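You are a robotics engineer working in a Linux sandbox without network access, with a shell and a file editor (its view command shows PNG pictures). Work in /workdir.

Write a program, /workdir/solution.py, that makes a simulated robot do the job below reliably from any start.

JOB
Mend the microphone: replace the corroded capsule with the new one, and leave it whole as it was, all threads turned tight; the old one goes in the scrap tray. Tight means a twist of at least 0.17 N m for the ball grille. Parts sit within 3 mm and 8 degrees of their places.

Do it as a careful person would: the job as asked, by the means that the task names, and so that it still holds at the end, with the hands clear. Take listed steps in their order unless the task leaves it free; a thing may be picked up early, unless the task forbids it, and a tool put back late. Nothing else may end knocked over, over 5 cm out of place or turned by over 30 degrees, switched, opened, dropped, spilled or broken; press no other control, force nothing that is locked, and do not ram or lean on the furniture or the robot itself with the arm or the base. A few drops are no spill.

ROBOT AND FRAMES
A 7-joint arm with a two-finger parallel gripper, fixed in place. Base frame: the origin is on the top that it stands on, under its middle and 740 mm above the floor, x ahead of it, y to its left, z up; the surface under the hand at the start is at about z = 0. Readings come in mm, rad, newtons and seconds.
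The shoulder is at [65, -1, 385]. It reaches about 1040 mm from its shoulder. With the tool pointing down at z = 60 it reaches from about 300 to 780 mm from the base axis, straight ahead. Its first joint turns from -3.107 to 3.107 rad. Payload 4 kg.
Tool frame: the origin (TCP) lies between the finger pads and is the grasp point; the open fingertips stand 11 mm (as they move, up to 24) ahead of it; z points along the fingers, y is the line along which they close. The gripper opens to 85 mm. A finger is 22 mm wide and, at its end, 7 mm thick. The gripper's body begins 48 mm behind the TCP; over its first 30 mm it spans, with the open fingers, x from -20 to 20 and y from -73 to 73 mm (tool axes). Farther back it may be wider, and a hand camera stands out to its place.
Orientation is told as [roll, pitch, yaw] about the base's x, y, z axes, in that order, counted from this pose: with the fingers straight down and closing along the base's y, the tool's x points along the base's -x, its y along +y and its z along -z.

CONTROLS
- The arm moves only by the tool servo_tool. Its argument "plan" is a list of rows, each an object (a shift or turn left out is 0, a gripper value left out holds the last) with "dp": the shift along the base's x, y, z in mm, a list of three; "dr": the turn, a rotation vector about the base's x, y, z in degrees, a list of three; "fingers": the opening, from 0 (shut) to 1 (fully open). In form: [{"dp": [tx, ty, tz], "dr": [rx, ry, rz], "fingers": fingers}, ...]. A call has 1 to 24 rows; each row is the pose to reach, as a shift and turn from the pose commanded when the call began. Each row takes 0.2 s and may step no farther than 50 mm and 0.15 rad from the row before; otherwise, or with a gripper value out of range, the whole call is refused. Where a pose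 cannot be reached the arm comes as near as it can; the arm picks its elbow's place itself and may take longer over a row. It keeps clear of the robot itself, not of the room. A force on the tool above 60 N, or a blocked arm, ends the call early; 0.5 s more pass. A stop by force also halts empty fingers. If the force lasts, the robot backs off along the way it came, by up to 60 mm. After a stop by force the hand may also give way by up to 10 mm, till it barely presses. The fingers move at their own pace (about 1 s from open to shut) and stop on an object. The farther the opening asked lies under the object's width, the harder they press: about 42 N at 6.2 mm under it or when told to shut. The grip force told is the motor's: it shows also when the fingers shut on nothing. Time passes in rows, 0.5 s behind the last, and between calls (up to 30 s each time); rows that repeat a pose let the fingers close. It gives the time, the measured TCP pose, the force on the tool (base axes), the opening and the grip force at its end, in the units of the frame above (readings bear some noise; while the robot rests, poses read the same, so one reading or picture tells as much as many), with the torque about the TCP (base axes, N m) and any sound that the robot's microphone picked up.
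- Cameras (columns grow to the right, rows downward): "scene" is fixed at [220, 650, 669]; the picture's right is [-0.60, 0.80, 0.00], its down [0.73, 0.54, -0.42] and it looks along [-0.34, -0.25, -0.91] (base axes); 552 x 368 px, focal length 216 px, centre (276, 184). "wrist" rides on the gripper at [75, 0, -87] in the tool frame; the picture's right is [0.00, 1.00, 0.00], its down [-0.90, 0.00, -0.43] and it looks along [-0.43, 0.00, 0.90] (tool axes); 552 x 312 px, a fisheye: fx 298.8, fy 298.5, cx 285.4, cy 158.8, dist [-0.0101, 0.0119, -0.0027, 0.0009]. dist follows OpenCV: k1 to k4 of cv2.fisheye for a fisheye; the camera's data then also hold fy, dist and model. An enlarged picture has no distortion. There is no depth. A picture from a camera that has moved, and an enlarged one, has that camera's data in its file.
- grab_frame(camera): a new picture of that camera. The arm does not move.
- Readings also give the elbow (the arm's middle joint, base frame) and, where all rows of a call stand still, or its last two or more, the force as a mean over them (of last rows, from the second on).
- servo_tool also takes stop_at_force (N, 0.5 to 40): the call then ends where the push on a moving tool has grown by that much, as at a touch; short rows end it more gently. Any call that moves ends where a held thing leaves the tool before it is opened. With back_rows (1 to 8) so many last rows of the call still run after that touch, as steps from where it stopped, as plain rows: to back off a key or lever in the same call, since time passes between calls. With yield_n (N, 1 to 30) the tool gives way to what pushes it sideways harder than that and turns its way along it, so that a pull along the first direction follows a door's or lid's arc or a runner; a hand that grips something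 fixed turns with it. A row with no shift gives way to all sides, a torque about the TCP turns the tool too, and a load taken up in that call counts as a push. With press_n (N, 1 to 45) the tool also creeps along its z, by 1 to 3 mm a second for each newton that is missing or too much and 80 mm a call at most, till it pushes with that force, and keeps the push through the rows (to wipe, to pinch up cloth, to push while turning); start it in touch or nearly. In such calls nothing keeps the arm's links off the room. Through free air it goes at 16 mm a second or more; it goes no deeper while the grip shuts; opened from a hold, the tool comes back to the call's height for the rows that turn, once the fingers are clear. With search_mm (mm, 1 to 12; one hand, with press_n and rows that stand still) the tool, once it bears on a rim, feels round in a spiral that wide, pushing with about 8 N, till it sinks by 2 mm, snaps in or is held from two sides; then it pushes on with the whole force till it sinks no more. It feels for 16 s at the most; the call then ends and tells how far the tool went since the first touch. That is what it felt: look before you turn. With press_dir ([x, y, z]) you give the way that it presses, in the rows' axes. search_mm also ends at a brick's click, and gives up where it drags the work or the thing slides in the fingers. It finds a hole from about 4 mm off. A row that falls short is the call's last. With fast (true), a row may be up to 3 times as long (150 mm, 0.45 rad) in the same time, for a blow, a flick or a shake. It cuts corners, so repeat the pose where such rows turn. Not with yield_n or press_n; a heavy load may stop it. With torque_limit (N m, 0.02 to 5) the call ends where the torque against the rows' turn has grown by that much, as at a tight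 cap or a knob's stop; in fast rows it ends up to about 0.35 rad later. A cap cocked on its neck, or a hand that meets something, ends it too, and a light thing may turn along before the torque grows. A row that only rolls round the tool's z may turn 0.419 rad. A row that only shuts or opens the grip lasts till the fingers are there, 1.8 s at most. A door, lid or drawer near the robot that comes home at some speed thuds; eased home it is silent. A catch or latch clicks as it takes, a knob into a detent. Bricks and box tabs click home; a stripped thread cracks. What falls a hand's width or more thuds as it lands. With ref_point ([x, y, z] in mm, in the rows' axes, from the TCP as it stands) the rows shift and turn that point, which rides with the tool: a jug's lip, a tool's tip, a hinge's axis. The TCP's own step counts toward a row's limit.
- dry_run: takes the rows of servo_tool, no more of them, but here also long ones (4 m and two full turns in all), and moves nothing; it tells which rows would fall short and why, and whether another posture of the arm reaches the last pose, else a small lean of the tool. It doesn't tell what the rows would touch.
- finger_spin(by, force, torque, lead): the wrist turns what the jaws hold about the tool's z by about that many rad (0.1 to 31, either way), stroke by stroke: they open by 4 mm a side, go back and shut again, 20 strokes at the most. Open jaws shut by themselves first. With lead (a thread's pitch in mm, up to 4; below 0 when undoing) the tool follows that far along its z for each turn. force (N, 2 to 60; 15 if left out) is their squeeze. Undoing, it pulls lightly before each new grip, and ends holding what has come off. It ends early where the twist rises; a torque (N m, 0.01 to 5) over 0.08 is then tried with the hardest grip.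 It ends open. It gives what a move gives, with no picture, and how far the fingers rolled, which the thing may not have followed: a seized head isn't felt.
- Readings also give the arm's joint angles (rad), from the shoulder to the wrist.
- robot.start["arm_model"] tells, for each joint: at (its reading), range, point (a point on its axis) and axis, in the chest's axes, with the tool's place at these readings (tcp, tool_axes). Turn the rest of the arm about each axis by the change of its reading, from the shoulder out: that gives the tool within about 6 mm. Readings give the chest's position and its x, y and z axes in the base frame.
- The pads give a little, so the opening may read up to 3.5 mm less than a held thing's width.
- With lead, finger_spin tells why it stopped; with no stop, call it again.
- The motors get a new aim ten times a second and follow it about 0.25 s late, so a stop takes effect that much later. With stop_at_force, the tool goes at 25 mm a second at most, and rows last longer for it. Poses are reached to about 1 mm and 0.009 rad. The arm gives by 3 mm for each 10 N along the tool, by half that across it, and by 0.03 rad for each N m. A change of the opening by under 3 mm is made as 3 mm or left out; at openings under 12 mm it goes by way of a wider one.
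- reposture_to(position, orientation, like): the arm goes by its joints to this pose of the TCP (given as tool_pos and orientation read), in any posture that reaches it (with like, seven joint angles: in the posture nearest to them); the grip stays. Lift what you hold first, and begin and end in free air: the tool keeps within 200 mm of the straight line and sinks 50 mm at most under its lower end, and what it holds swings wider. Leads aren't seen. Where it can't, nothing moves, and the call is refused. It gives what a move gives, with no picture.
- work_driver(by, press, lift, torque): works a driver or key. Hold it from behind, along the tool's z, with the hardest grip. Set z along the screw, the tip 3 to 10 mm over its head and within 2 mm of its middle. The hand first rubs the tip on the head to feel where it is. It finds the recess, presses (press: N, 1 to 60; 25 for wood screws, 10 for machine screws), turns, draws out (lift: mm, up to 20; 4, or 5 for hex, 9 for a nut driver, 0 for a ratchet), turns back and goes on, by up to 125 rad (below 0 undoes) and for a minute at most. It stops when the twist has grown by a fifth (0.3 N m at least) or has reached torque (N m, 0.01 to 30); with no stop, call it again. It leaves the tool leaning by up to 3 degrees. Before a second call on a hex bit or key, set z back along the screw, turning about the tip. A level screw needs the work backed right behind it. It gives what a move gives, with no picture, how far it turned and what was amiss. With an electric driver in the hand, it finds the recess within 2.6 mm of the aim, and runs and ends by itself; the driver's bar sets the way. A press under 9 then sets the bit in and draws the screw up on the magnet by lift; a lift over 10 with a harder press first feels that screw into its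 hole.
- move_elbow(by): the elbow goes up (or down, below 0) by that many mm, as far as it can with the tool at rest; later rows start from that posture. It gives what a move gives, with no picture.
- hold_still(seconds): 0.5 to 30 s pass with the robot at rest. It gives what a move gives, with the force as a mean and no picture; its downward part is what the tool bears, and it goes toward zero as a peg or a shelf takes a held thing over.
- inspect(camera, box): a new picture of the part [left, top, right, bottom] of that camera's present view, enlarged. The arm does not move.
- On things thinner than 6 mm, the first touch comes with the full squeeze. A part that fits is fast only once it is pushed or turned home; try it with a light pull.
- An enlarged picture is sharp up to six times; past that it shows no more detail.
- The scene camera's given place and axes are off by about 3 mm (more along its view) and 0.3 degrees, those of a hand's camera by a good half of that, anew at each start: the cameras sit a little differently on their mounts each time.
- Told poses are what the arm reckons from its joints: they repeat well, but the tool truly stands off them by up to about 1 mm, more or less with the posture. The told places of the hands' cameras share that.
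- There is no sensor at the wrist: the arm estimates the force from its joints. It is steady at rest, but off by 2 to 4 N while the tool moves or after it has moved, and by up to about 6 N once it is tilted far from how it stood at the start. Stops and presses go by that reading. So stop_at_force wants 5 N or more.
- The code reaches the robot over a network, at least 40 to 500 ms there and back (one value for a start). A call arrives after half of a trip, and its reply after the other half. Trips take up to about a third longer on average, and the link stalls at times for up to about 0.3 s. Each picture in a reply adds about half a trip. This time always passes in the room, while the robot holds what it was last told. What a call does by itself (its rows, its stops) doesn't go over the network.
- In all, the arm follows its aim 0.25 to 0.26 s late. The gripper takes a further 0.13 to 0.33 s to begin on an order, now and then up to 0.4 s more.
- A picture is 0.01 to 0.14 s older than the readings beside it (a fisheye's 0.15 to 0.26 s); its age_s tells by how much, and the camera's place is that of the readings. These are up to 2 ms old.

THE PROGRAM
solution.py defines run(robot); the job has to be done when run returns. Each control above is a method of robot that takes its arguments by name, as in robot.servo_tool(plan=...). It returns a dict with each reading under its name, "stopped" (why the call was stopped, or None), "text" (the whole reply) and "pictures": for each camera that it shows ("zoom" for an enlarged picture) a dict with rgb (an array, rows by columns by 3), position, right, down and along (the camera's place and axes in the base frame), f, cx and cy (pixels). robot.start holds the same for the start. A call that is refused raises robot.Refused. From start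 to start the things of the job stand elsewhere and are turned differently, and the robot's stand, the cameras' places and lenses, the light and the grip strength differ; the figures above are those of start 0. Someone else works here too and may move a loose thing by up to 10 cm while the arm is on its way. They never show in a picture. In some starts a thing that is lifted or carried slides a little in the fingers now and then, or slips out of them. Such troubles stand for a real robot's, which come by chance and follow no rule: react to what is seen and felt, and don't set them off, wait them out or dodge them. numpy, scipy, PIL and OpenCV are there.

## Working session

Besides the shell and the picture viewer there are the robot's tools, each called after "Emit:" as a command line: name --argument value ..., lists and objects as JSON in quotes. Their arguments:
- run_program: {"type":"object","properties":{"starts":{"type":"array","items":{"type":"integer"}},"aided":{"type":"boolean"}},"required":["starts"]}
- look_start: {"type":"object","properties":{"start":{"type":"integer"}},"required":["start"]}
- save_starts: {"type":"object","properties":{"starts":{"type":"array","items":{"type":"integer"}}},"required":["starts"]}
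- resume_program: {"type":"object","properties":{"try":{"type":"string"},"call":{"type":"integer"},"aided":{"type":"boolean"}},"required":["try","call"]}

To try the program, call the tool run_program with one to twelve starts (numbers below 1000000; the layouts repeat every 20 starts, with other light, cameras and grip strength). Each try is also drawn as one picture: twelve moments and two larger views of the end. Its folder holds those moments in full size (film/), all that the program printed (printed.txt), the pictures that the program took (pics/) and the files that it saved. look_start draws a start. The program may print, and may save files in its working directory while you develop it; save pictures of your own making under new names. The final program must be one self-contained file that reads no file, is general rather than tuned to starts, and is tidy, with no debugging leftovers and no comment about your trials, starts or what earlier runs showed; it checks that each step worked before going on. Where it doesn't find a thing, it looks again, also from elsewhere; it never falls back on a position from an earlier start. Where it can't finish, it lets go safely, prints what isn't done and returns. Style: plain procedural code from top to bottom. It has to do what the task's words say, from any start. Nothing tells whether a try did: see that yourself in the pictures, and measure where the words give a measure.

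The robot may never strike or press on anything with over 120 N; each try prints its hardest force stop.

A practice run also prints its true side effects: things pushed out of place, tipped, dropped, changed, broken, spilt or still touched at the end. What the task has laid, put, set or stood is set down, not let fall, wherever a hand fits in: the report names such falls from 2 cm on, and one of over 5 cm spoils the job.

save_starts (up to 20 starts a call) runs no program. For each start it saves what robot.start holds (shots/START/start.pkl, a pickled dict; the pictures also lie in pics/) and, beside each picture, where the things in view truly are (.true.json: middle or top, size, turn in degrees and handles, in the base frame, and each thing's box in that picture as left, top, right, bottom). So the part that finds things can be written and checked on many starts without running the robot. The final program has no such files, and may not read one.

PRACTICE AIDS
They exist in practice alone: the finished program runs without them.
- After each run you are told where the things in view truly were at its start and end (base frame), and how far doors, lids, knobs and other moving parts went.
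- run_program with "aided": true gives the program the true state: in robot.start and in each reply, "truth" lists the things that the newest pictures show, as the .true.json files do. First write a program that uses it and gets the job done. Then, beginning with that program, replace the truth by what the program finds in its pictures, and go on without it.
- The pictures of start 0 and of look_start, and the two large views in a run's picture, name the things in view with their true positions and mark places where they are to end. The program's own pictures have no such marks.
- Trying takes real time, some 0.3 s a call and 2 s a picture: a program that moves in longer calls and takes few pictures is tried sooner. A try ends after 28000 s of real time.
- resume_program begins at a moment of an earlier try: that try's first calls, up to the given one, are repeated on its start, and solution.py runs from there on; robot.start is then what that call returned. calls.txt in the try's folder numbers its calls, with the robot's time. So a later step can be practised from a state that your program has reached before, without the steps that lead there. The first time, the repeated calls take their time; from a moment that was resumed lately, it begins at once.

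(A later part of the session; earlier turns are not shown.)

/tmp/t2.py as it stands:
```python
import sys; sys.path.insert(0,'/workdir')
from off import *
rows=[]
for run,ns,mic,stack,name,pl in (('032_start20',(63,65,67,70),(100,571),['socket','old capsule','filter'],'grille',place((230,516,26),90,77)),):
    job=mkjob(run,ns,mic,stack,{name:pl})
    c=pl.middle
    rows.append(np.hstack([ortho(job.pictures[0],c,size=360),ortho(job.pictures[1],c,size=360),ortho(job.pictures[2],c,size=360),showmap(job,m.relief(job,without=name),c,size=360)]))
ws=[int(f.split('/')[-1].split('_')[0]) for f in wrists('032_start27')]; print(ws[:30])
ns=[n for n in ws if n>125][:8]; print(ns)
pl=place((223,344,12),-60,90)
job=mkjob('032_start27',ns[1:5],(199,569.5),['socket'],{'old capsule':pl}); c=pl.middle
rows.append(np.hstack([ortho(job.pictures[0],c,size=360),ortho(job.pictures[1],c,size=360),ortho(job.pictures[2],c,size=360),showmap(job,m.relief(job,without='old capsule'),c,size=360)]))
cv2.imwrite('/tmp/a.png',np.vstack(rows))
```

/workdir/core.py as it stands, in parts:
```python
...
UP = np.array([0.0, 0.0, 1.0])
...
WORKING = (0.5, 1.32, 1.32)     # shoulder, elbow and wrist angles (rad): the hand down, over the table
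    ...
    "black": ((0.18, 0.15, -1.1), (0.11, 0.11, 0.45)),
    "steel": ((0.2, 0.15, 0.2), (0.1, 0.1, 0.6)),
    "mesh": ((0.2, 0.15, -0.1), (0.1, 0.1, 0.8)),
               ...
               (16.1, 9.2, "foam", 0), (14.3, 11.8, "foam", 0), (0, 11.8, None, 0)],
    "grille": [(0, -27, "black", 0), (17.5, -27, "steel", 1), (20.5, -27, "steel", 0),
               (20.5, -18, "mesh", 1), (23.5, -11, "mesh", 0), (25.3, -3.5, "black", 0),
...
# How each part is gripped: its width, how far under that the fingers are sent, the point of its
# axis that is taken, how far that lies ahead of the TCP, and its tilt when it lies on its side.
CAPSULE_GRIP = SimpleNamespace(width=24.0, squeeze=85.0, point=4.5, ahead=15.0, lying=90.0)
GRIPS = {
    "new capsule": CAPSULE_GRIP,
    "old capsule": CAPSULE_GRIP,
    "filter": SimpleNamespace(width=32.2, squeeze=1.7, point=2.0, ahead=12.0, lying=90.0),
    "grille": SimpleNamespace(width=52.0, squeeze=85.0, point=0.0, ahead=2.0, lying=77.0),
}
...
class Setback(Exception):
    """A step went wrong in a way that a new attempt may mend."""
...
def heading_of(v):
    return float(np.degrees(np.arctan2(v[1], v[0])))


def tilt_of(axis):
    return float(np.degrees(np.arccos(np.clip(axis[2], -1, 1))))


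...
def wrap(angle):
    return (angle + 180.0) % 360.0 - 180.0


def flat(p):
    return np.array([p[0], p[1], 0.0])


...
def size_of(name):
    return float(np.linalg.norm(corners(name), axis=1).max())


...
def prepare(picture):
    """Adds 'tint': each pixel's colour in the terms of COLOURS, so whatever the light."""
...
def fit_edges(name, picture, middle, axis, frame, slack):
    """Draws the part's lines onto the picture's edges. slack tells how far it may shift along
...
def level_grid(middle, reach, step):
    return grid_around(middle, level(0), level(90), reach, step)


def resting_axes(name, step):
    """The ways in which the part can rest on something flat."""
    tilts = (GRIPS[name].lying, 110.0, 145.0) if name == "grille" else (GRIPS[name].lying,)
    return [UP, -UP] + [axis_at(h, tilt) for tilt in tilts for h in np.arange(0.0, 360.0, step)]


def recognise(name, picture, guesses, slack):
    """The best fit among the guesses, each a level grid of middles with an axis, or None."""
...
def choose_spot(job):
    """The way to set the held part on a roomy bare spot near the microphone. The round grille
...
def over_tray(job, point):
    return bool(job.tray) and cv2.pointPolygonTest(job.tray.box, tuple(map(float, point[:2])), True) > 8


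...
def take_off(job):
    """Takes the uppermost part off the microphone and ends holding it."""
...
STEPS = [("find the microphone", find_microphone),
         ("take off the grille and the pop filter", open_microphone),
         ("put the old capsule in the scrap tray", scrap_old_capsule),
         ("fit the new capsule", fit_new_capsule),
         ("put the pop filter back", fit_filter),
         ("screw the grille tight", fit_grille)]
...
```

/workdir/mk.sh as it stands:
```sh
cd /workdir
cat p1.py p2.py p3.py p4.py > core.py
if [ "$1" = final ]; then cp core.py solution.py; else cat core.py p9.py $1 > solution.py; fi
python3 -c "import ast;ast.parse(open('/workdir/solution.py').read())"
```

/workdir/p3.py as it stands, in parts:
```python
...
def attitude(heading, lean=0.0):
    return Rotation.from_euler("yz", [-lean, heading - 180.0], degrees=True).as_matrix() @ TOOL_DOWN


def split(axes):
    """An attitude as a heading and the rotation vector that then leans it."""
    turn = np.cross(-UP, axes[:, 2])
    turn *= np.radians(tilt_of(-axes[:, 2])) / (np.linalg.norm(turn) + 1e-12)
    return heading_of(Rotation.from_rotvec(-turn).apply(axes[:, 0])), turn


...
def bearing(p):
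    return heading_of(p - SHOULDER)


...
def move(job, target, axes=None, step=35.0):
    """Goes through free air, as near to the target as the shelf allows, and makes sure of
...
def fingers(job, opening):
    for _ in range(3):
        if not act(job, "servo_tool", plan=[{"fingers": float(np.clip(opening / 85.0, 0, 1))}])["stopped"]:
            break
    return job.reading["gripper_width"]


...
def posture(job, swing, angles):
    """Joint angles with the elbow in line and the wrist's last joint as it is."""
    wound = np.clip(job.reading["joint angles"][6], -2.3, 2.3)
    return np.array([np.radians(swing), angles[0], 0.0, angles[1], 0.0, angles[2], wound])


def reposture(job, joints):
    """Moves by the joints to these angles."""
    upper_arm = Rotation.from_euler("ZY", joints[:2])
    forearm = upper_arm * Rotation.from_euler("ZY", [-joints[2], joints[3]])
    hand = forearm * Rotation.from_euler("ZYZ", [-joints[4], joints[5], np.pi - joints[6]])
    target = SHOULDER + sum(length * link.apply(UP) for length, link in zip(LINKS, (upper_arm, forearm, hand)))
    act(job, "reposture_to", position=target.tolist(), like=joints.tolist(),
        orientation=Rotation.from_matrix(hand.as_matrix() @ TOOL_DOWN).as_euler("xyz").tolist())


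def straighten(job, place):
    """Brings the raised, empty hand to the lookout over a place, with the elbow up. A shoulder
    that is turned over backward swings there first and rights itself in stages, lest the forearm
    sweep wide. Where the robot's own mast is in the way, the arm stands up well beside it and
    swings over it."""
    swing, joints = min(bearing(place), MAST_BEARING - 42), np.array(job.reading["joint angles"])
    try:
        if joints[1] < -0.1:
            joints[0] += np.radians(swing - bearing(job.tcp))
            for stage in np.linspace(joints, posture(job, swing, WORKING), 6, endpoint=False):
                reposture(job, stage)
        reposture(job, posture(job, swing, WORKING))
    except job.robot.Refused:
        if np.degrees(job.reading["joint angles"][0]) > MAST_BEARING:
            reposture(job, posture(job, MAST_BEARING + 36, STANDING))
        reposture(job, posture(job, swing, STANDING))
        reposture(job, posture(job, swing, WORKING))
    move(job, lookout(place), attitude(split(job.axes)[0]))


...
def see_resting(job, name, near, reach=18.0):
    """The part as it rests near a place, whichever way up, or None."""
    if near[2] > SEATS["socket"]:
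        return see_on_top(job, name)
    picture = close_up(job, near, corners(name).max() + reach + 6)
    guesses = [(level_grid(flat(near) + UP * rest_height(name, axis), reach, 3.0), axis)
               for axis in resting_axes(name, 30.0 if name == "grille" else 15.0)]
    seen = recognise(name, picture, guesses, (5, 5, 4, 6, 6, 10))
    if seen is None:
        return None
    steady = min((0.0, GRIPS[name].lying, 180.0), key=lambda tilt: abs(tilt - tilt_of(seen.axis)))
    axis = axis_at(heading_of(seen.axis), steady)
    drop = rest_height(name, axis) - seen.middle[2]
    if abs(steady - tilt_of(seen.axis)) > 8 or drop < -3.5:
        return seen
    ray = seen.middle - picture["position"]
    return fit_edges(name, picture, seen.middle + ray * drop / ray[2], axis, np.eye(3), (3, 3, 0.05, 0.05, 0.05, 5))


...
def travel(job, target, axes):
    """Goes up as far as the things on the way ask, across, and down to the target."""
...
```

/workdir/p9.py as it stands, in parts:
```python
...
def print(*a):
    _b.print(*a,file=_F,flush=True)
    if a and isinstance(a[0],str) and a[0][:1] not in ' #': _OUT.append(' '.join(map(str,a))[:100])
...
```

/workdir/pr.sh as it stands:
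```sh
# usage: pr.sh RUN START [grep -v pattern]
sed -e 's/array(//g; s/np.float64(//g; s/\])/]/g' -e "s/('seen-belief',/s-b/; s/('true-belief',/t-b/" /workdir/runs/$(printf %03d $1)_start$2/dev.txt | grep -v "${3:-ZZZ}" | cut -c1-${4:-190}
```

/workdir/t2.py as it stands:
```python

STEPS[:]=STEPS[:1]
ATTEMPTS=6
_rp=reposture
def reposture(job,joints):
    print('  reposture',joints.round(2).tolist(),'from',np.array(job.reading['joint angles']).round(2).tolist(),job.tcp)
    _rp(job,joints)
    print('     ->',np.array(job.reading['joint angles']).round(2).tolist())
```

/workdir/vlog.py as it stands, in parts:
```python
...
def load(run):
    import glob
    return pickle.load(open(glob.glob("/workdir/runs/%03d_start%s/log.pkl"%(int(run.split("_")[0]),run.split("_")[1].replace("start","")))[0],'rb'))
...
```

Emit:
run_program --starts '[1011,1071]' --aided true

```text
start 1011: the program ran to its end; ended at 55 s after 25 calls; force stops 0; side effects: none; picture: runs/052_start1011/film.png
truly, at the start (base frame, mm): new capsule middle [487.0, -47.0, 12.0], turned 83.0 degrees; ball grille middle [368.0, 297.0, 145.0], turned -135.0 degrees; scrap tray top [462.0, 175.0, 4.0], turned -134.0 degrees
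truly, at the end (base frame, mm): new capsule middle [487.0, -47.0, 12.0], turned 83.0 degrees; ball grille middle [368.0, 297.0, 145.0], turned -135.0 degrees; scrap tray top [462.0, 175.0, 4.0], turned -134.0 degrees; scrap tray middle [462.0, 175.0, 11.0], turned -134.0 degrees
The microphone is mended. | cpu 9

start 1071: the program ran to its end; ended at 58 s after 25 calls; force stops 0; side effects: none; picture: runs/052_start1071/film.png
truly, at the start (base frame, mm): new capsule middle [487.0, -47.0, 12.0], turned 83.0 degrees; ball grille middle [368.0, 297.0, 145.0], turned -135.0 degrees; scrap tray top [462.0, 175.0, 4.0], turned -134.0 degrees
truly, at the end (base frame, mm): new capsule middle [487.0, -47.0, 12.0], turned 83.0 degrees; ball grille middle [368.0, 297.0, 145.0], turned -135.0 degrees; scrap tray top [462.0, 175.0, 4.0], turned -134.0 degrees; scrap tray middle [462.0, 175.0, 11.0], turned -134.0 degrees
The microphone is mended. | cpu 11
```

```bash
cd /workdir; sh pr.sh 52 1011 | head -40; sh pr.sh 52 1071 | head -30
```

```text
  reposture [-1.52, -0.78, -1.34, 1.54, -0.78, 1.76, -2.24] from [-2.32, -0.78, -1.34, 1.54, -0.78, 1.76, -2.24] [456.8 -10.4 422.6]
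   #1 t3 reposture_to  |   [352.3, 268.4, 431.1] [1.3, 0.4, -0.5] 85.3
     -> [-1.55, -0.78, -1.32, 1.52, -0.78, 1.78, -2.21]
  reposture [-1.14, -0.57, -1.11, 1.5, -0.65, 1.68, -2.24] from [-1.55, -0.78, -1.32, 1.52, -0.78, 1.78, -2.21] [352.3 268.4 431.1]
   REFUSED reposture_to it found no way there; nothing moved
  reposture [0.77, 0.0, 0.0, 0.5, 0.0, 1.2, -2.21] from [-1.55, -0.78, -1.32, 1.52, -0.78, 1.78, -2.21] [352.3 268.4 431.1]
   #3 t14 reposture_to  |   [387.8, 319.8, 1042.2] [1.3, -1.6, -3.2] 85.3
     -> [0.15, 0.02, -0.65, 0.48, 0.03, 1.2, -2.22]
  reposture [0.77, 0.5, 0.0, 1.32, 0.0, 1.32, -2.22] from [0.15, 0.02, -0.65, 0.48, 0.03, 1.2, -2.22] [ 387.8  319.8 1042.2]
   #4 t18 reposture_to  |   [422.3, 354.3, 366.7] [-0.8, 1.2, 0.4] 85.3
     -> [0.78, 0.5, 0.01, 1.32, -0.01, 1.32, -2.21]
   calib [365.8 297.6   0. ] [ 0.9  1.1 -0.7] [-0.2 -0.2  0.5] 9
   tray [460.8 177.3   0. ]
   cand new capsule [([486.0, -42.0, 12.0], -90, 90)]
#23 t46 withdraw [] q [ 1.1  0.6  0.4  1.7 -0.3  0.8 -2.2]
The microphone is mended.
cpu 9
  reposture [-1.42, -0.68, -1.33, 1.64, -0.67, 1.66, -2.15] from [-2.33, -0.68, -1.33, 1.64, -0.67, 1.66, -2.15] [416.  -55.2 422.9]
   #1 t4 reposture_to  |   [331.5, 239.9, 430.3] [0.2, -2.3, 0.9] 85.2
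     -> [-1.46, -0.68, -1.33, 1.62, -0.66, 1.68, -2.12]
  reposture [-1.05, -0.49, -1.11, 1.59, -0.56, 1.61, -2.15] from [-1.46, -0.68, -1.33, 1.62, -0.66, 1.68, -2.12] [331.5 239.9 430.3]
   REFUSED reposture_to it found no way there; nothing moved
  reposture [0.76, 0.0, 0.0, 0.5, 0.0, 1.2, -2.12] from [-1.46, -0.68, -1.33, 1.62, -0.66, 1.68, -2.12] [331.5 239.9 430.3]
   #3 t13 reposture_to  |   [392.5, 315.4, 1040.8] [2.4, 0.4, -1.4] 85.2
     -> [0.23, 0.02, -0.57, 0.48, 0.05, 1.21, -2.13]
  reposture [0.76, 0.5, 0.0, 1.32, 0.0, 1.32, -2.13] from [0.23, 0.02, -0.57, 0.48, 0.05, 1.21, -2.13] [ 392.5  315.4 1040.8]
   #4 t16 reposture_to  |   [427.8, 348.7, 366.4] [-0.7, 0.8, 1.3] 85.2
     -> [0.75, 0.5, -0.0, 1.33, -0.0, 1.31, -2.13]
   calib [366.9 297.3   0. ] [ 0.8 -0.1 -0.2] [-0.2 -0.2  0.1] 9
   tray [462.5 176.2   0. ]
   cand new capsule [([487.0, -43.0, 12.0], -90, 90), ([347.0, 317.0, 18.0], 0, 0), ([147.0, 87.0, 12.0], 30, 90)]
#23 t46 withdraw [] q [ 1.1  0.6  0.4  1.7 -0.3  0.8 -2.2]
The microphone is mended.
cpu 11
```

```bash
cd /workdir; python3 - <<'E'
def sub(f,a,b):
    s=open(f).read(); assert s.count(a)==1,(f,a,s.count(a)); open(f,'w').write(s.replace(a,b))
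sub('p3.py','''            for stage in np.linspace(joints, posture(job, swing, WORKING), 6, endpoint=False):
                reposture(job, stage)
''','''            reposture(job, joints)
''')
sub('p3.py','''    that is turned over backward swings there first and rights itself in stages, lest the forearm
    sweep wide. Where the robot's own mast is in the way, the arm stands up well beside it and
    swings over it."""''','''    that is bent over backward swings there before it rights itself, away from the shelf. Where
    the robot's own mast is in the way, the arm stands up well beside it and swings over it."""''')
E
sh mk.sh t2.py
```

```text
(no output)
```

Emit:
run_program --starts '[1011,1071]' --aided true

```text
start 1011: the program ran to its end; ended at 48 s after 23 calls; force stops 0; side effects: none; picture: runs/053_start1011/film.png
truly, at the start (base frame, mm): new capsule middle [487.0, -47.0, 12.0], turned 83.0 degrees; ball grille middle [368.0, 297.0, 145.0], turned -135.0 degrees; scrap tray top [462.0, 175.0, 4.0], turned -134.0 degrees
truly, at the end (base frame, mm): new capsule middle [487.0, -47.0, 12.0], turned 83.0 degrees; ball grille middle [368.0, 297.0, 145.0], turned -135.0 degrees; scrap tray top [462.0, 175.0, 4.0], turned -134.0 degrees; scrap tray middle [462.0, 175.0, 11.0], turned -134.0 degrees
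The microphone is mended. | cpu 8

start 1071: the program ran to its end; ended at 57 s after 23 calls; force stops 0; side effects: none; picture: runs/053_start1071/film.png
truly, at the start (base frame, mm): new capsule middle [487.0, -47.0, 12.0], turned 83.0 degrees; ball grille middle [368.0, 297.0, 145.0], turned -135.0 degrees; scrap tray top [462.0, 175.0, 4.0], turned -134.0 degrees
truly, at the end (base frame, mm): new capsule middle [487.0, -47.0, 12.0], turned 83.0 degrees; ball grille middle [368.0, 297.0, 145.0], turned -135.0 degrees; scrap tray top [462.0, 175.0, 4.0], turned -134.0 degrees; scrap tray middle [462.0, 175.0, 11.0], turned -134.0 degrees
The microphone is mended. | cpu 9
```

```bash
cd /workdir; sh pr.sh 53 1011 | head -40; sh pr.sh 53 1071 | head -30
```

```text
  reposture [-1.52, -0.78, -1.34, 1.54, -0.78, 1.76, -2.24] from [-2.32, -0.78, -1.34, 1.54, -0.78, 1.76, -2.24] [456.8 -10.4 422.6]
   #1 t3 reposture_to  |   [352.6, 268.8, 431.2] [1.3, 0.2, -0.5] 85.3
     -> [-1.56, -0.78, -1.33, 1.52, -0.78, 1.78, -2.22]
  reposture [0.77, 0.5, 0.0, 1.32, 0.0, 1.32, -2.22] from [-1.56, -0.78, -1.33, 1.52, -0.78, 1.78, -2.22] [352.6 268.8 431.2]
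   #2 t12 reposture_to  |   [422.8, 354.6, 366.7] [0.5, -0.3, 0.0] 85.3
     -> [0.76, 0.5, -0.01, 1.32, 0.0, 1.32, -2.22]
   calib [365.8 297.7   0. ] [ 1.   1.5 -0.8] [-0.1 -0.1  0.5] 9
   tray [461. 177.   0.]
   cand new capsule [([486.0, -42.0, 12.0], -90, 90), ([141.0, 83.0, 12.0], 30, 90)]
#21 t40 withdraw [] q [ 1.1  0.6  0.4  1.7 -0.3  0.8 -2.2]
The microphone is mended.
cpu 8
  reposture [-1.42, -0.68, -1.33, 1.64, -0.67, 1.66, -2.15] from [-2.33, -0.68, -1.33, 1.64, -0.67, 1.66, -2.15] [416.  -55.2 422.9]
   #1 t4 reposture_to  |   [331.5, 240.0, 430.4] [0.4, -1.9, 0.9] 85.2
     -> [-1.46, -0.68, -1.33, 1.62, -0.66, 1.68, -2.12]
  reposture [0.76, 0.5, 0.0, 1.32, 0.0, 1.32, -2.12] from [-1.46, -0.68, -1.33, 1.62, -0.66, 1.68, -2.12] [331.5 240.  430.4]
   #2 t18 reposture_to  |   [427.5, 348.4, 366.7] [-1.1, 0.6, 0.4] 85.2
     -> [0.76, 0.5, 0.0, 1.32, -0.0, 1.32, -2.12]
   calib [366.9 297.2   0. ] [ 0.6 -0.3 -0.5] [-0.2 -0.1 -0.1] 9
   tray [462.2 176.2   0. ]
   cand new capsule [([487.0, -43.0, 12.0], -90, 90), ([347.0, 317.0, 18.0], 0, 0), ([147.0, 87.0, 12.0], 30, 90)]
#21 t47 withdraw [] q [ 1.1  0.6  0.4  1.7 -0.3  0.8 -2.2]
The microphone is mended.
cpu 9
```

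```bash
cd /workdir; grep -n "lying\|resting_axes\|over_tray(" p?.py; python3 - <<'E'
import json,glob,numpy as np
for n in range(20):
    f=glob.glob(f'/workdir/shots/{n}/pics/*scene*.true.json')+glob.glob(f'/workdir/shots/{n}/pics/*wrist*.true.json')
    T={}
    for g in f:
        d=json.load(open(g)); d=d if isinstance(d,list) else d.get('things',d)
        for t in d: T[t['name']]=t
    if 'new capsule' in T and 'scrap tray' in T:
        c=lambda t:np.array(t.get('centre') or t.get('top'))[:2]
        print(n,round(np.linalg.norm(c(T['new capsule'])-c(T['scrap tray']))),end='; ')
E
```

```text
p1.py:72:CAPSULE_GRIP = SimpleNamespace(width=24.0, squeeze=85.0, point=4.5, ahead=15.0, lying=90.0)
p1.py:76:    "filter": SimpleNamespace(width=32.2, squeeze=1.7, point=2.0, ahead=12.0, lying=90.0),
p1.py:77:    "grille": SimpleNamespace(width=52.0, squeeze=85.0, point=0.0, ahead=2.0, lying=77.0),
p2.py:137:def resting_axes(name, step):
p2.py:139:    tilts = (GRIPS[name].lying, 110.0, 145.0) if name == "grille" else (GRIPS[name].lying,)
p3.py:302:    """The part on the microphone, be it seated, cocked or merely lying on it, or None."""
p3.py:315:                for axis in resting_axes(name, 30.0)]
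p3.py:325:               for axis in resting_axes(name, 30.0 if name == "grille" else 15.0)]
p3.py:329:    steady = min((0.0, GRIPS[name].lying, 180.0), key=lambda tilt: abs(tilt - tilt_of(seen.axis)))
p3.py:568:        for axis in resting_axes(name, 45.0 if name == "grille" else 30.0):
p4.py:139:    in_hand, lying = np.degrees(np.arctan2(axis[0], -axis[2])), GRIPS[job.held.name].lying
p4.py:140:    leans = [wrap(tilt - in_hand) for tilt in (0.0, lying, -lying, 180.0)]
p4.py:242:def over_tray(job, point):
p4.py:246:def go_over_tray(job):
p4.py:275:    axes = go_over_tray(job)
p4.py:285:    go_over_tray(job)
p4.py:289:    return bool(seen) and over_tray(job, seen.middle)
p4.py:601:        if name in job.places and over_tray(job, job.places[name].middle):
p4.py:606:    elif not over_tray(job, whereabouts(job, "old capsule").middle):
0 431; 1 213; 2 227; 3 116; 4 299; 5 158; 6 256; 7 177; 8 170; 9 179; 10 193; 11 223; 12 153; 13 248; 14 304; 15 434; 16 139; 17 181; 18 294; 19 138; 
```

```bash
cd /workdir; python3 - <<'E'
def sub(f,a,b):
    s=open(f).read(); assert s.count(a)==1,(f,a,s.count(a)); open(f,'w').write(s.replace(a,b))
sub('p1.py','''# axis that is taken, how far that lies ahead of the TCP, and its tilt when it lies on its side.
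CAPSULE_GRIP = SimpleNamespace(width=24.0, squeeze=85.0, point=4.5, ahead=15.0, lying=90.0)''','''# axis that is taken, how far that lies ahead of the TCP, and the tilts at which it rests steadily.
CAPSULE_GRIP = SimpleNamespace(width=24.0, squeeze=85.0, point=4.5, ahead=15.0, rests=(0, 90, 180))''')
sub('p1.py','ahead=12.0, lying=90.0','ahead=12.0, rests=(0, 90, 180)')
sub('p1.py','ahead=2.0, lying=77.0','ahead=2.0, rests=(0, 77, 90, 180)')
sub('p1.py','''    "steel": (''','''    "hollow": ((0.18, 0.15, -1.75), (0.12, 0.12, 0.7)),
    "steel": (''')
sub('p1.py','"grille": [(0, -27, "black", 0)','"grille": [(0, -27, "hollow", 0)')
sub('p2.py','''    """The ways in which the part can rest on something flat."""
    tilts = (GRIPS[name].lying, 110.0, 145.0) if name == "grille" else (GRIPS[name].lying,)
''','''    """The ways in which the part can rest on something flat. The round grille may stop at any tilt."""
    tilts = np.arange(77.0, 175.0, step) if name == "grille" else [90.0]
''')
sub('p3.py','''    if seen is None:
        return None
    steady = min((0.0, GRIPS[name].lying, 180.0), key=''','''    if seen and name == "grille" and (seen.share < 0.85 or tilt_of(seen.axis) > 8):
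        guesses = [(level_grid(seen.middle, 1.5, 1.5), axis) for axis in resting_axes(name, 12.0)]
        seen = recognise(name, picture, guesses, (5, 5, 4, 6, 6, 10))
    if seen is None:
        return None
    steady = min(GRIPS[name].rests, key=''')
sub('p4.py','''    in_hand, lying = np.degrees(np.arctan2(axis[0], -axis[2])), GRIPS[job.held.name].lying
    leans = [wrap(tilt - in_hand) for tilt in (0.0, lying, -lying, 180.0)]
''','''    in_hand = np.degrees(np.arctan2(axis[0], -axis[2]))
    leans = [wrap(side * tilt - in_hand) for tilt in GRIPS[job.held.name].rests for side in (1, -1)]
''')
sub('p4.py','''def over_tray(job, point):
    return bool(job.tray) and cv2.pointPolygonTest(job.tray.box, tuple(map(float, point[:2])), True) > 8
''','''def over_tray(job, point, margin=8.0):
    return bool(job.tray) and cv2.pointPolygonTest(job.tray.box, tuple(map(float, point[:2])), True) > margin
''')
sub('p4.py','over_tray(job, job.places[name].middle):','over_tray(job, job.places[name].middle, -size_of(name)):')
E
sh mk.sh; cat > /tmp/g2.py <<'E'
import pickle,sys,numpy as np,time
sys.path.insert(0,'/workdir')
import core as m
np.set_printoptions(precision=1,suppress=True)
L=pickle.load(open('/tmp/grille_rest.pkl','rb'))
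for e in L:
    t=e['truth']
    pic=m.prepare(dict(e['pic'])); m.close_up=lambda *a:pic
    t0=time.time(); r=m.see_resting(None,'grille',e['args'][0]); dt=time.time()-t0
    if t['centre'][2]<0 and r is None: continue
    o=e['res']
    print(e['run'],e['n'],'true',t['centre'],t['tilt'],'| new',r and (r.middle-t['centre'],round(m.heading_of(r.axis)),round(m.tilt_of(r.axis)),round(r.share,2),r.found),'| old',o and (round(m.tilt_of(o.axis)),round(o.share,2)),'%.1fs'%dt)
E
python3 /tmp/g2.py
```

```text
031_start1 435 true [621.0, -125.0, 27.0] 0 | new (array([ 1.2, -0.4,  0. ]), 142, 0, 0.89, np.True_) | old (0, 0.89) 1.8s
031_start2 217 true [445.0, 342.0, 27.0] 0 | new (array([ 0.1,  0.7, -0. ]), -152, 0, 0.95, np.True_) | old (0, 0.95) 1.7s
031_start3 310 true [-24.0, 564.0, 27.0] 0 | new (array([0.9, 0.5, 0. ]), -147, 0, 0.86, np.True_) | old (0, 0.86) 1.7s
031_start4 219 true [25.0, 566.0, 27.0] 0 | new (array([ 1.2,  1.5, -0. ]), -89, 0, 0.9, np.True_) | old (0, 0.9) 1.8s
031_start5 237 true [26.0, 515.0, 27.0] 0 | new (array([ 1.3, -0.4, -0. ]), -106, 0, 0.92, np.True_) | old (0, 0.92) 1.7s
031_start6 404 true [75.0, 610.0, 27.0] 0 | new (array([ 0.2, -0.6,  0. ]), -38, 0, 0.94, np.True_) | old (0, 0.94) 1.7s
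031_start7 212 true [330.0, 565.0, 27.0] 0 | new (array([ 0.8, -0.3,  0. ]), -102, 0, 0.91, np.True_) | old (0, 0.91) 1.6s
031_start8 207 true [26.0, 567.0, 27.0] 0 | new (array([ 0.1, -0.1, -0. ]), -82, 0, 0.88, np.True_) | old (0, 0.88) 5.1s
031_start9 219 true [-27.0, 536.0, 27.0] 0 | new (array([-0.6,  0.1, -0. ]), -73, 0, 0.93, np.True_) | old (0, 0.93) 1.5s
032_start21 327 true [590.0, -126.0, 27.0] 0 | new (array([-0.5, -0.3,  0. ]), 108, 0, 0.92, np.True_) | old (0, 0.92) 1.7s
032_start26 416 true [75.0, 610.0, 27.0] 0 | new (array([ 0.4, -0.9, -0. ]), -34, 0, 0.94, np.True_) | old (0, 0.94) 1.5s
033_start40 337 true [-25.0, 565.0, 27.0] 0 | new (array([-0. ,  0.7,  0. ]), -53, 0, 0.82, np.True_) | old (0, 0.82) 1.5s
033_start43 230 true [-106.0, 582.0, 27.0] 0 | new None | old None 1.5s
033_start43 246 true [-106.0, 582.0, 27.0] 0 | new (array([ 1. ,  0.8, -0. ]), -1, 0, 0.87, np.True_) | old (0, 0.87) 1.8s
033_start43 250 true [-106.0, 582.0, 27.0] 0 | new (array([ 1. ,  0.8, -0. ]), -84, 0, 0.85, np.True_) | old (0, 0.85) 4.8s
039_start11 241 true [333.0, 442.0, 27.0] 0 | new (array([-1.1, -0.5,  0. ]), -81, 0, 0.92, np.True_) | old (0, 0.92) 1.6s
042_start22 310 true [445.0, 342.0, 27.0] 0 | new (array([ 0.3,  0.6, -0. ]), -110, 0, 0.91, np.True_) | old (0, 0.91) 1.8s
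042_start29 398 true [-25.0, 566.0, 27.0] 0 | new (array([-0.7, -0.3,  0. ]), -49, 0, 0.88, np.True_) | old (0, 0.88) 1.8s
042_start33 388 true [25.0, 566.0, 27.0] 0 | new (array([ 0.8,  0.8, -0. ]), -58, 0, 0.9, np.True_) | old (0, 0.9) 1.8s
042_start36 369 true [-75.0, 565.0, 27.0] 0 | new (array([-0.9,  0.2, -0. ]), -39, 0, 0.89, np.True_) | old (0, 0.89) 1.8s
042_start39 352 true [-25.0, 515.0, 27.0] 0 | new (array([ 1.2, -0.2,  0. ]), -49, 0, 0.87, np.True_) | old (0, 0.87) 1.7s
051_start1002 222 true [579.0, 131.0, 27.0] 0 | new (array([-1.3, -1. , -0. ]), -137, 0, 0.9, np.True_) | old (0, 0.9) 1.7s
051_start1005 265 true [25.0, 515.0, 27.0] 0 | new (array([ 2.2, -1. , -0. ]), -56, 0, 0.88, np.True_) | old (0, 0.88) 1.6s
051_start1008 359 true [26.0, 551.0, 27.0] 0 | new (array([-1.1,  0.1,  0. ]), -52, 0, 0.88, np.True_) | old (0, 0.88) 1.7s
051_start1011 355 true [528.0, 323.0, 27.0] 0 | new (array([-2.3,  0.4, -0. ]), -105, 0, 0.8, np.True_) | old (0, 0.8) 1.7s
051_start1012 572 true [577.0, 316.0, 27.0] 0 | new (array([0.1, 0.6, 0. ]), -101, 0, 0.96, np.True_) | old (0, 0.96) 1.7s
051_start1014 372 true [502.0, 252.0, 27.0] 0 | new (array([-0.6, -0.8,  0. ]), -119, 0, 0.9, np.True_) | old (0, 0.9) 1.7s
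051_start1014 404 true [503.0, 251.0, 27.0] 0 | new (array([-0.9, -1. ,  0. ]), -134, 0, 0.89, np.True_) | old (0, 0.89) 1.7s
051_start1014 437 true [274.0, 129.0, 26.0] 90 | new (array([-0.9, -0.1, -0. ]), 160, 90, 0.72, np.True_) | old (77, 0.85) 5.2s
051_start1014 443 true [274.0, 129.0, 26.0] 90 | new (array([-5. ,  1.5,  0.1]), 155, 77, 0.54, False) | old (0, 0.57) 4.8s
051_start1014 449 true [274.0, 129.0, 26.0] 90 | new (array([-0.9,  0.2, -0. ]), 160, 90, 0.87, np.True_) | old (77, 0.7) 4.8s
051_start1014 453 true [274.0, 129.0, 26.0] 90 | new (array([-1., -0., -0.]), 160, 90, 0.82, np.True_) | old (77, 0.71) 4.7s
051_start1014 480 true [273.0, 132.0, 25.0] 90 | new (array([ 2.6, -0.7,  1. ]), 162, 90, 0.6, np.True_) | old (77, 0.71) 4.7s
051_start1014 486 true [273.0, 132.0, 25.0] 90 | new (array([ 3. , -1.2,  1. ]), 163, 90, 0.54, False) | old (77, 0.63) 4.7s
051_start1014 510 true [521.0, 264.0, 27.0] 164 | new (array([-1.2, -0.7, -2.3]), -140, 165, 0.93, np.True_) | old (0, 0.68) 5.0s
051_start1014 552 true [518.0, 269.0, 27.0] 180 | new (array([-0.9, -0.6, -0. ]), 66, 180, 0.92, np.True_) | old (180, 0.92) 5.1s
051_start1014 558 true [518.0, 269.0, 27.0] 180 | new (array([-0.7, -0.8, -0. ]), 113, 180, 0.84, np.True_) | old (180, 0.84) 4.0s
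051_start1014 581 true [517.0, 266.0, 27.0] 180 | new (array([ 0.5, -0.3, -0. ]), 175, 180, 0.84, np.True_) | old (180, 0.84) 5.1s
051_start1014 607 true [548.0, 238.0, 27.0] 180 | new (array([-0.7, -0.1, -0. ]), 177, 180, 0.81, np.True_) | old (180, 0.81) 4.4s
051_start1014 631 true [548.0, 268.0, 27.0] 180 | new (array([-0.1, -1. , -0. ]), 177, 180, 0.79, np.True_) | old (180, 0.75) 4.6s
051_start1014 656 true [579.0, 252.0, 27.0] 180 | new (array([-0.1, -0.4, -0. ]), 160, 180, 0.79, np.True_) | old (180, 0.8) 3.2s
051_start1014 680 true [532.0, 253.0, 27.0] 180 | new (array([-0.1, -0.6, -0. ]), -148, 180, 0.73, np.True_) | old (180, 0.73) 2.8s
051_start1014 720 true [532.0, 237.0, 27.0] 180 | new (array([ 0.2, -0.1, -0. ]), 175, 180, 0.71, np.True_) | old (180, 0.71) 3.1s
051_start1014 743 true [532.0, 283.0, 27.0] 180 | new (array([ 0.2, -0.6, -0. ]), 172, 180, 0.74, np.True_) | old (180, 0.74) 2.9s
051_start1014 770 true [534.0, 267.0, 27.0] 180 | new (array([-0.2, -0.5, -0. ]), 167, 180, 0.85, np.True_) | old (180, 0.85) 4.2s
051_start1014 794 true [518.0, 253.0, 27.0] 180 | new (array([ 0.1, -1. , -0. ]), 167, 180, 0.87, np.True_) | old (180, 0.87) 4.9s
051_start1014 819 true [548.0, 192.0, 27.0] 180 | new (array([-0.6,  0.5, -0. ]), -71, 180, 0.73, np.True_) | old (180, 0.73) 5.1s
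051_start1014 841 true [519.0, 222.0, 27.0] 180 | new (array([-1.4,  0.1, -0. ]), -77, 180, 0.75, np.True_) | old (180, 0.75) 5.2s
051_start1018 494 true [74.0, 567.0, 27.0] 0 | new (array([ 0.4,  0.6, -0. ]), -71, 0, 0.91, np.True_) | old (0, 0.91) 1.8s
051_start1027 249 true [329.0, 564.0, 27.0] 0 | new (array([-0.4, -0.3, -0. ]), -121, 0, 0.93, np.True_) | old (0, 0.93) 1.8s
051_start1061 517 true [635.0, 114.0, 27.0] 0 | new (array([-0.2, -1.1,  0. ]), -149, 0, 0.96, np.True_) | old (0, 0.96) 1.7s
051_start1089 376 true [231.0, 551.0, 27.0] 0 | new (array([ 1. , -1.1,  0. ]), -95, 0, 0.92, np.True_) | old (0, 0.92) 1.8s
051_start1376 251 true [-76.0, 565.0, 27.0] 0 | new (array([ 0.1,  0.2, -0. ]), -54, 0, 0.93, np.True_) | old (0, 0.93) 1.8s
```

```bash
cd /workdir; python3 - <<'E'
def sub(f,a,b):
    s=open(f).read(); assert s.count(a)==1,(f,a,s.count(a)); open(f,'w').write(s.replace(a,b))
sub('p3.py','''    return fit_edges(name, picture, seen.middle + ray * drop / ray[2], axis, np.eye(3), (3, 3, 0.05, 0.05, 0.05, 5))
''','''    fit = fit_edges(name, picture, seen.middle + ray * drop / ray[2], axis, np.eye(3), (3, 3, 0.05, 0.05, 0.05, 5))
    return fit if fit.found else seen
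''')
E
cat > t3.py <<'E'

# harness: tumble the grille on the table, then put it back
TIME_LIMIT=1100
_T=dict(done=False)
def tumble(job):
    if _T['done']: return
    _T['done']=True
    rng=np.random.default_rng(int(job.robot.start['pictures']['wrist']['rgb'].sum()))
    take_off(job)
    o=choose_spot(job)
    travel(job,o.p+UP*150,attitude(bearing(o.spot)+rng.uniform(-30,30),0))
    axes=attitude(split(job.axes)[0],-rng.uniform(50,72))
    try: move(job,o.spot+UP*rng.uniform(60,90),axes)
    except Setback as e: print('tumble',e)
    fingers(job,70); job.held=None; job.lost='grille'
    job.robot.hold_still(seconds=3)
    raise Setback('tumbled')
STEPS[:]=[STEPS[0],('tumble',tumble),STEPS[-1]]
E
sh mk.sh t3.py
```

```text
(no output)
```

Emit:
run_program --starts '[1002,1005,1008,1012,1014,1017,1018,1061]' --aided true

```text
start 1002: the program ran to its end; ended at 1236 s after 437 calls; force stops 0; side effects: none; picture: runs/054_start1002/film.png
truly, at the start (base frame, mm): new capsule middle [478.0, 108.0, 12.0], turned -50.0 degrees; ball grille middle [509.0, 226.0, 145.0], turned -135.0 degrees; scrap tray top [661.0, 244.0, 4.0], turned -54.0 degrees; leaflet middle [732.0, 11.0, 133.0], turned -145.0 degrees
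truly, at the end (base frame, mm): new capsule middle [470.0, 102.0, 12.0], turned -138.0 degrees; ball grille middle [509.0, 226.0, 145.0], turned -139.0 degrees; scrap tray top [661.0, 244.0, 4.0], turned -54.0 degrees; scrap tray middle [661.0, 244.0, 11.0], turned -54.0 degrees; leaflet middle [744.0, 7.0, 133.0], turned -143.0 degrees
Setback: tumbled. | Setback: the grille is nowhere to be seen within reach. | The grille holds a twist of 0.53 N m. | The microphone is mended. | cpu 384

start 1005: the program ran to its end; ended at 507 s after 162 calls; force stops 0; side effects: none; picture: runs/054_start1005/film.png
truly, at the start (base frame, mm): new capsule middle [227.0, 508.0, 12.0], turned -158.0 degrees; ball grille middle [150.0, 520.0, 145.0], turned -90.0 degrees; scrap tray top [210.0, 665.0, 4.0], turned -102.0 degrees
truly, at the end (base frame, mm): new capsule middle [227.0, 508.0, 12.0], turned -158.0 degrees; ball grille middle [150.0, 520.0, 145.0], turned -10.0 degrees; scrap tray top [210.0, 665.0, 4.0], turned -102.0 degrees; scrap tray middle [210.0, 665.0, 11.0], turned -102.0 degrees; leaflet middle [467.0, 402.0, 133.0], turned -106.0 degrees
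Setback: tumbled. | The grille holds a twist of 0.49 N m. | The microphone is mended. | cpu 86

start 1008: the program ran to its end; ended at 535 s after 164 calls; force stops 0; side effects: none; picture: runs/054_start1008/film.png
truly, at the start (base frame, mm): new capsule middle [317.0, 497.0, 12.0], turned 92.0 degrees; ball grille middle [150.0, 570.0, 145.0], turned -90.0 degrees; scrap tray top [255.0, 655.0, 4.0], turned 1.0 degrees
truly, at the end (base frame, mm): new capsule middle [317.0, 497.0, 12.0], turned 92.0 degrees; ball grille middle [150.0, 570.0, 145.0], turned 111.0 degrees; scrap tray top [255.0, 655.0, 4.0], turned 1.0 degrees; scrap tray middle [255.0, 655.0, 11.0], turned 1.0 degrees
Setback: tumbled. | The grille holds a twist of 0.52 N m. | The microphone is mended. | cpu 78

start 1012: the program ran to its end; ended at 723 s after 265 calls; force stops 0; side effects: none; picture: runs/054_start1012/film.png
truly, at the start (base frame, mm): new capsule middle [493.0, 167.0, 12.0], turned -163.0 degrees; ball grille middle [580.0, 200.0, 145.0], turned 0.0 degrees; scrap tray top [424.0, 304.0, 4.0], turned 39.0 degrees; scrap tray middle [424.0, 304.0, 11.0], turned 39.0 degrees
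truly, at the end (base frame, mm): new capsule middle [493.0, 167.0, 12.0], turned -163.0 degrees; ball grille middle [580.0, 200.0, 145.0], turned 140.0 degrees; scrap tray top [418.0, 305.0, 4.0], turned 40.0 degrees; scrap tray middle [418.0, 305.0, 11.0], turned 40.0 degrees; leaflet middle [672.0, 564.0, 133.0], turned 6.0 degrees
Setback: tumbled. | The grille holds a twist of 0.60 N m. | The microphone is mended. | cpu 149

start 1014: the program ran to its end; ended at 685 s after 230 calls; force stops 0; side effects: none; picture: runs/054_start1014/film.png
truly, at the start (base frame, mm): new capsule middle [271.0, 322.0, 12.0], turned -47.0 degrees; ball grille middle [403.0, 332.0, 145.0], turned -135.0 degrees; scrap tray top [556.0, 428.0, 4.0], turned -107.0 degrees
truly, at the end (base frame, mm): new capsule middle [271.0, 322.0, 12.0], turned -47.0 degrees; ball grille middle [403.0, 332.0, 145.0], turned 29.0 degrees; scrap tray top [556.0, 428.0, 4.0], turned -107.0 degrees; scrap tray middle [556.0, 428.0, 11.0], turned -107.0 degrees
Setback: tumbled. | The grille holds a twist of 0.51 N m. | The microphone is mended. | cpu 155

start 1017: the program ran to its end; ended at 711 s after 264 calls; force stops 0; side effects: none; picture: runs/054_start1017/film.png
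truly, at the start (base frame, mm): new capsule middle [275.0, 466.0, 12.0], turned 50.0 degrees; ball grille middle [150.0, 470.0, 145.0], turned -90.0 degrees; scrap tray top [239.0, 643.0, 4.0], turned -103.0 degrees
truly, at the end (base frame, mm): new capsule middle [275.0, 466.0, 12.0], turned 50.0 degrees; ball grille middle [150.0, 470.0, 145.0], turned -148.0 degrees; scrap tray top [239.0, 643.0, 4.0], turned -103.0 degrees; scrap tray middle [239.0, 643.0, 11.0], turned -103.0 degrees; leaflet middle [505.0, 486.0, 133.0], turned -101.0 degrees
Setback: tumbled. | The grille holds a twist of 0.56 N m. | The microphone is mended. | cpu 161

start 1018: the program ran to its end; ended at 452 s after 135 calls; force stops 0; side effects: none; picture: runs/054_start1018/film.png
truly, at the start (base frame, mm): new capsule middle [322.0, 547.0, 12.0], turned -98.0 degrees; ball grille middle [200.0, 570.0, 145.0], turned -90.0 degrees; scrap tray top [225.0, 825.0, 4.0], turned -93.0 degrees
truly, at the end (base frame, mm): new capsule middle [322.0, 547.0, 12.0], turned -98.0 degrees; ball grille middle [200.0, 570.0, 145.0], turned 32.0 degrees; scrap tray top [225.0, 825.0, 4.0], turned -93.0 degrees; scrap tray middle [225.0, 825.0, 11.0], turned -93.0 degrees; leaflet middle [545.0, 641.0, 133.0], turned -83.0 degrees
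Setback: tumbled. | The grille holds a twist of 0.59 N m. | The microphone is mended. | cpu 70

start 1061: the program ran to its end; ended at 628 s after 207 calls; force stops 1, the hardest at 60 N; side effects: none; picture: runs/054_start1061/film.png
truly, at the start (base frame, mm): new capsule middle [698.0, 198.0, 12.0], turned 115.0 degrees; ball grille middle [580.0, 0.0, 145.0], turned 0.0 degrees; scrap tray top [487.0, 170.0, 4.0], turned -155.0 degrees
truly, at the end (base frame, mm): new capsule middle [698.0, 198.0, 12.0], turned 115.0 degrees; ball grille middle [580.0, 0.0, 145.0], turned 62.0 degrees; scrap tray top [487.0, 170.0, 4.0], turned -155.0 degrees; scrap tray middle [487.0, 170.0, 11.0], turned -155.0 degrees; leaflet middle [598.0, 353.0, 133.0], turned -1.0 degrees
Setback: tumbled. | The grille holds a twist of 0.49 N m. | The microphone is mended. | cpu 120
```

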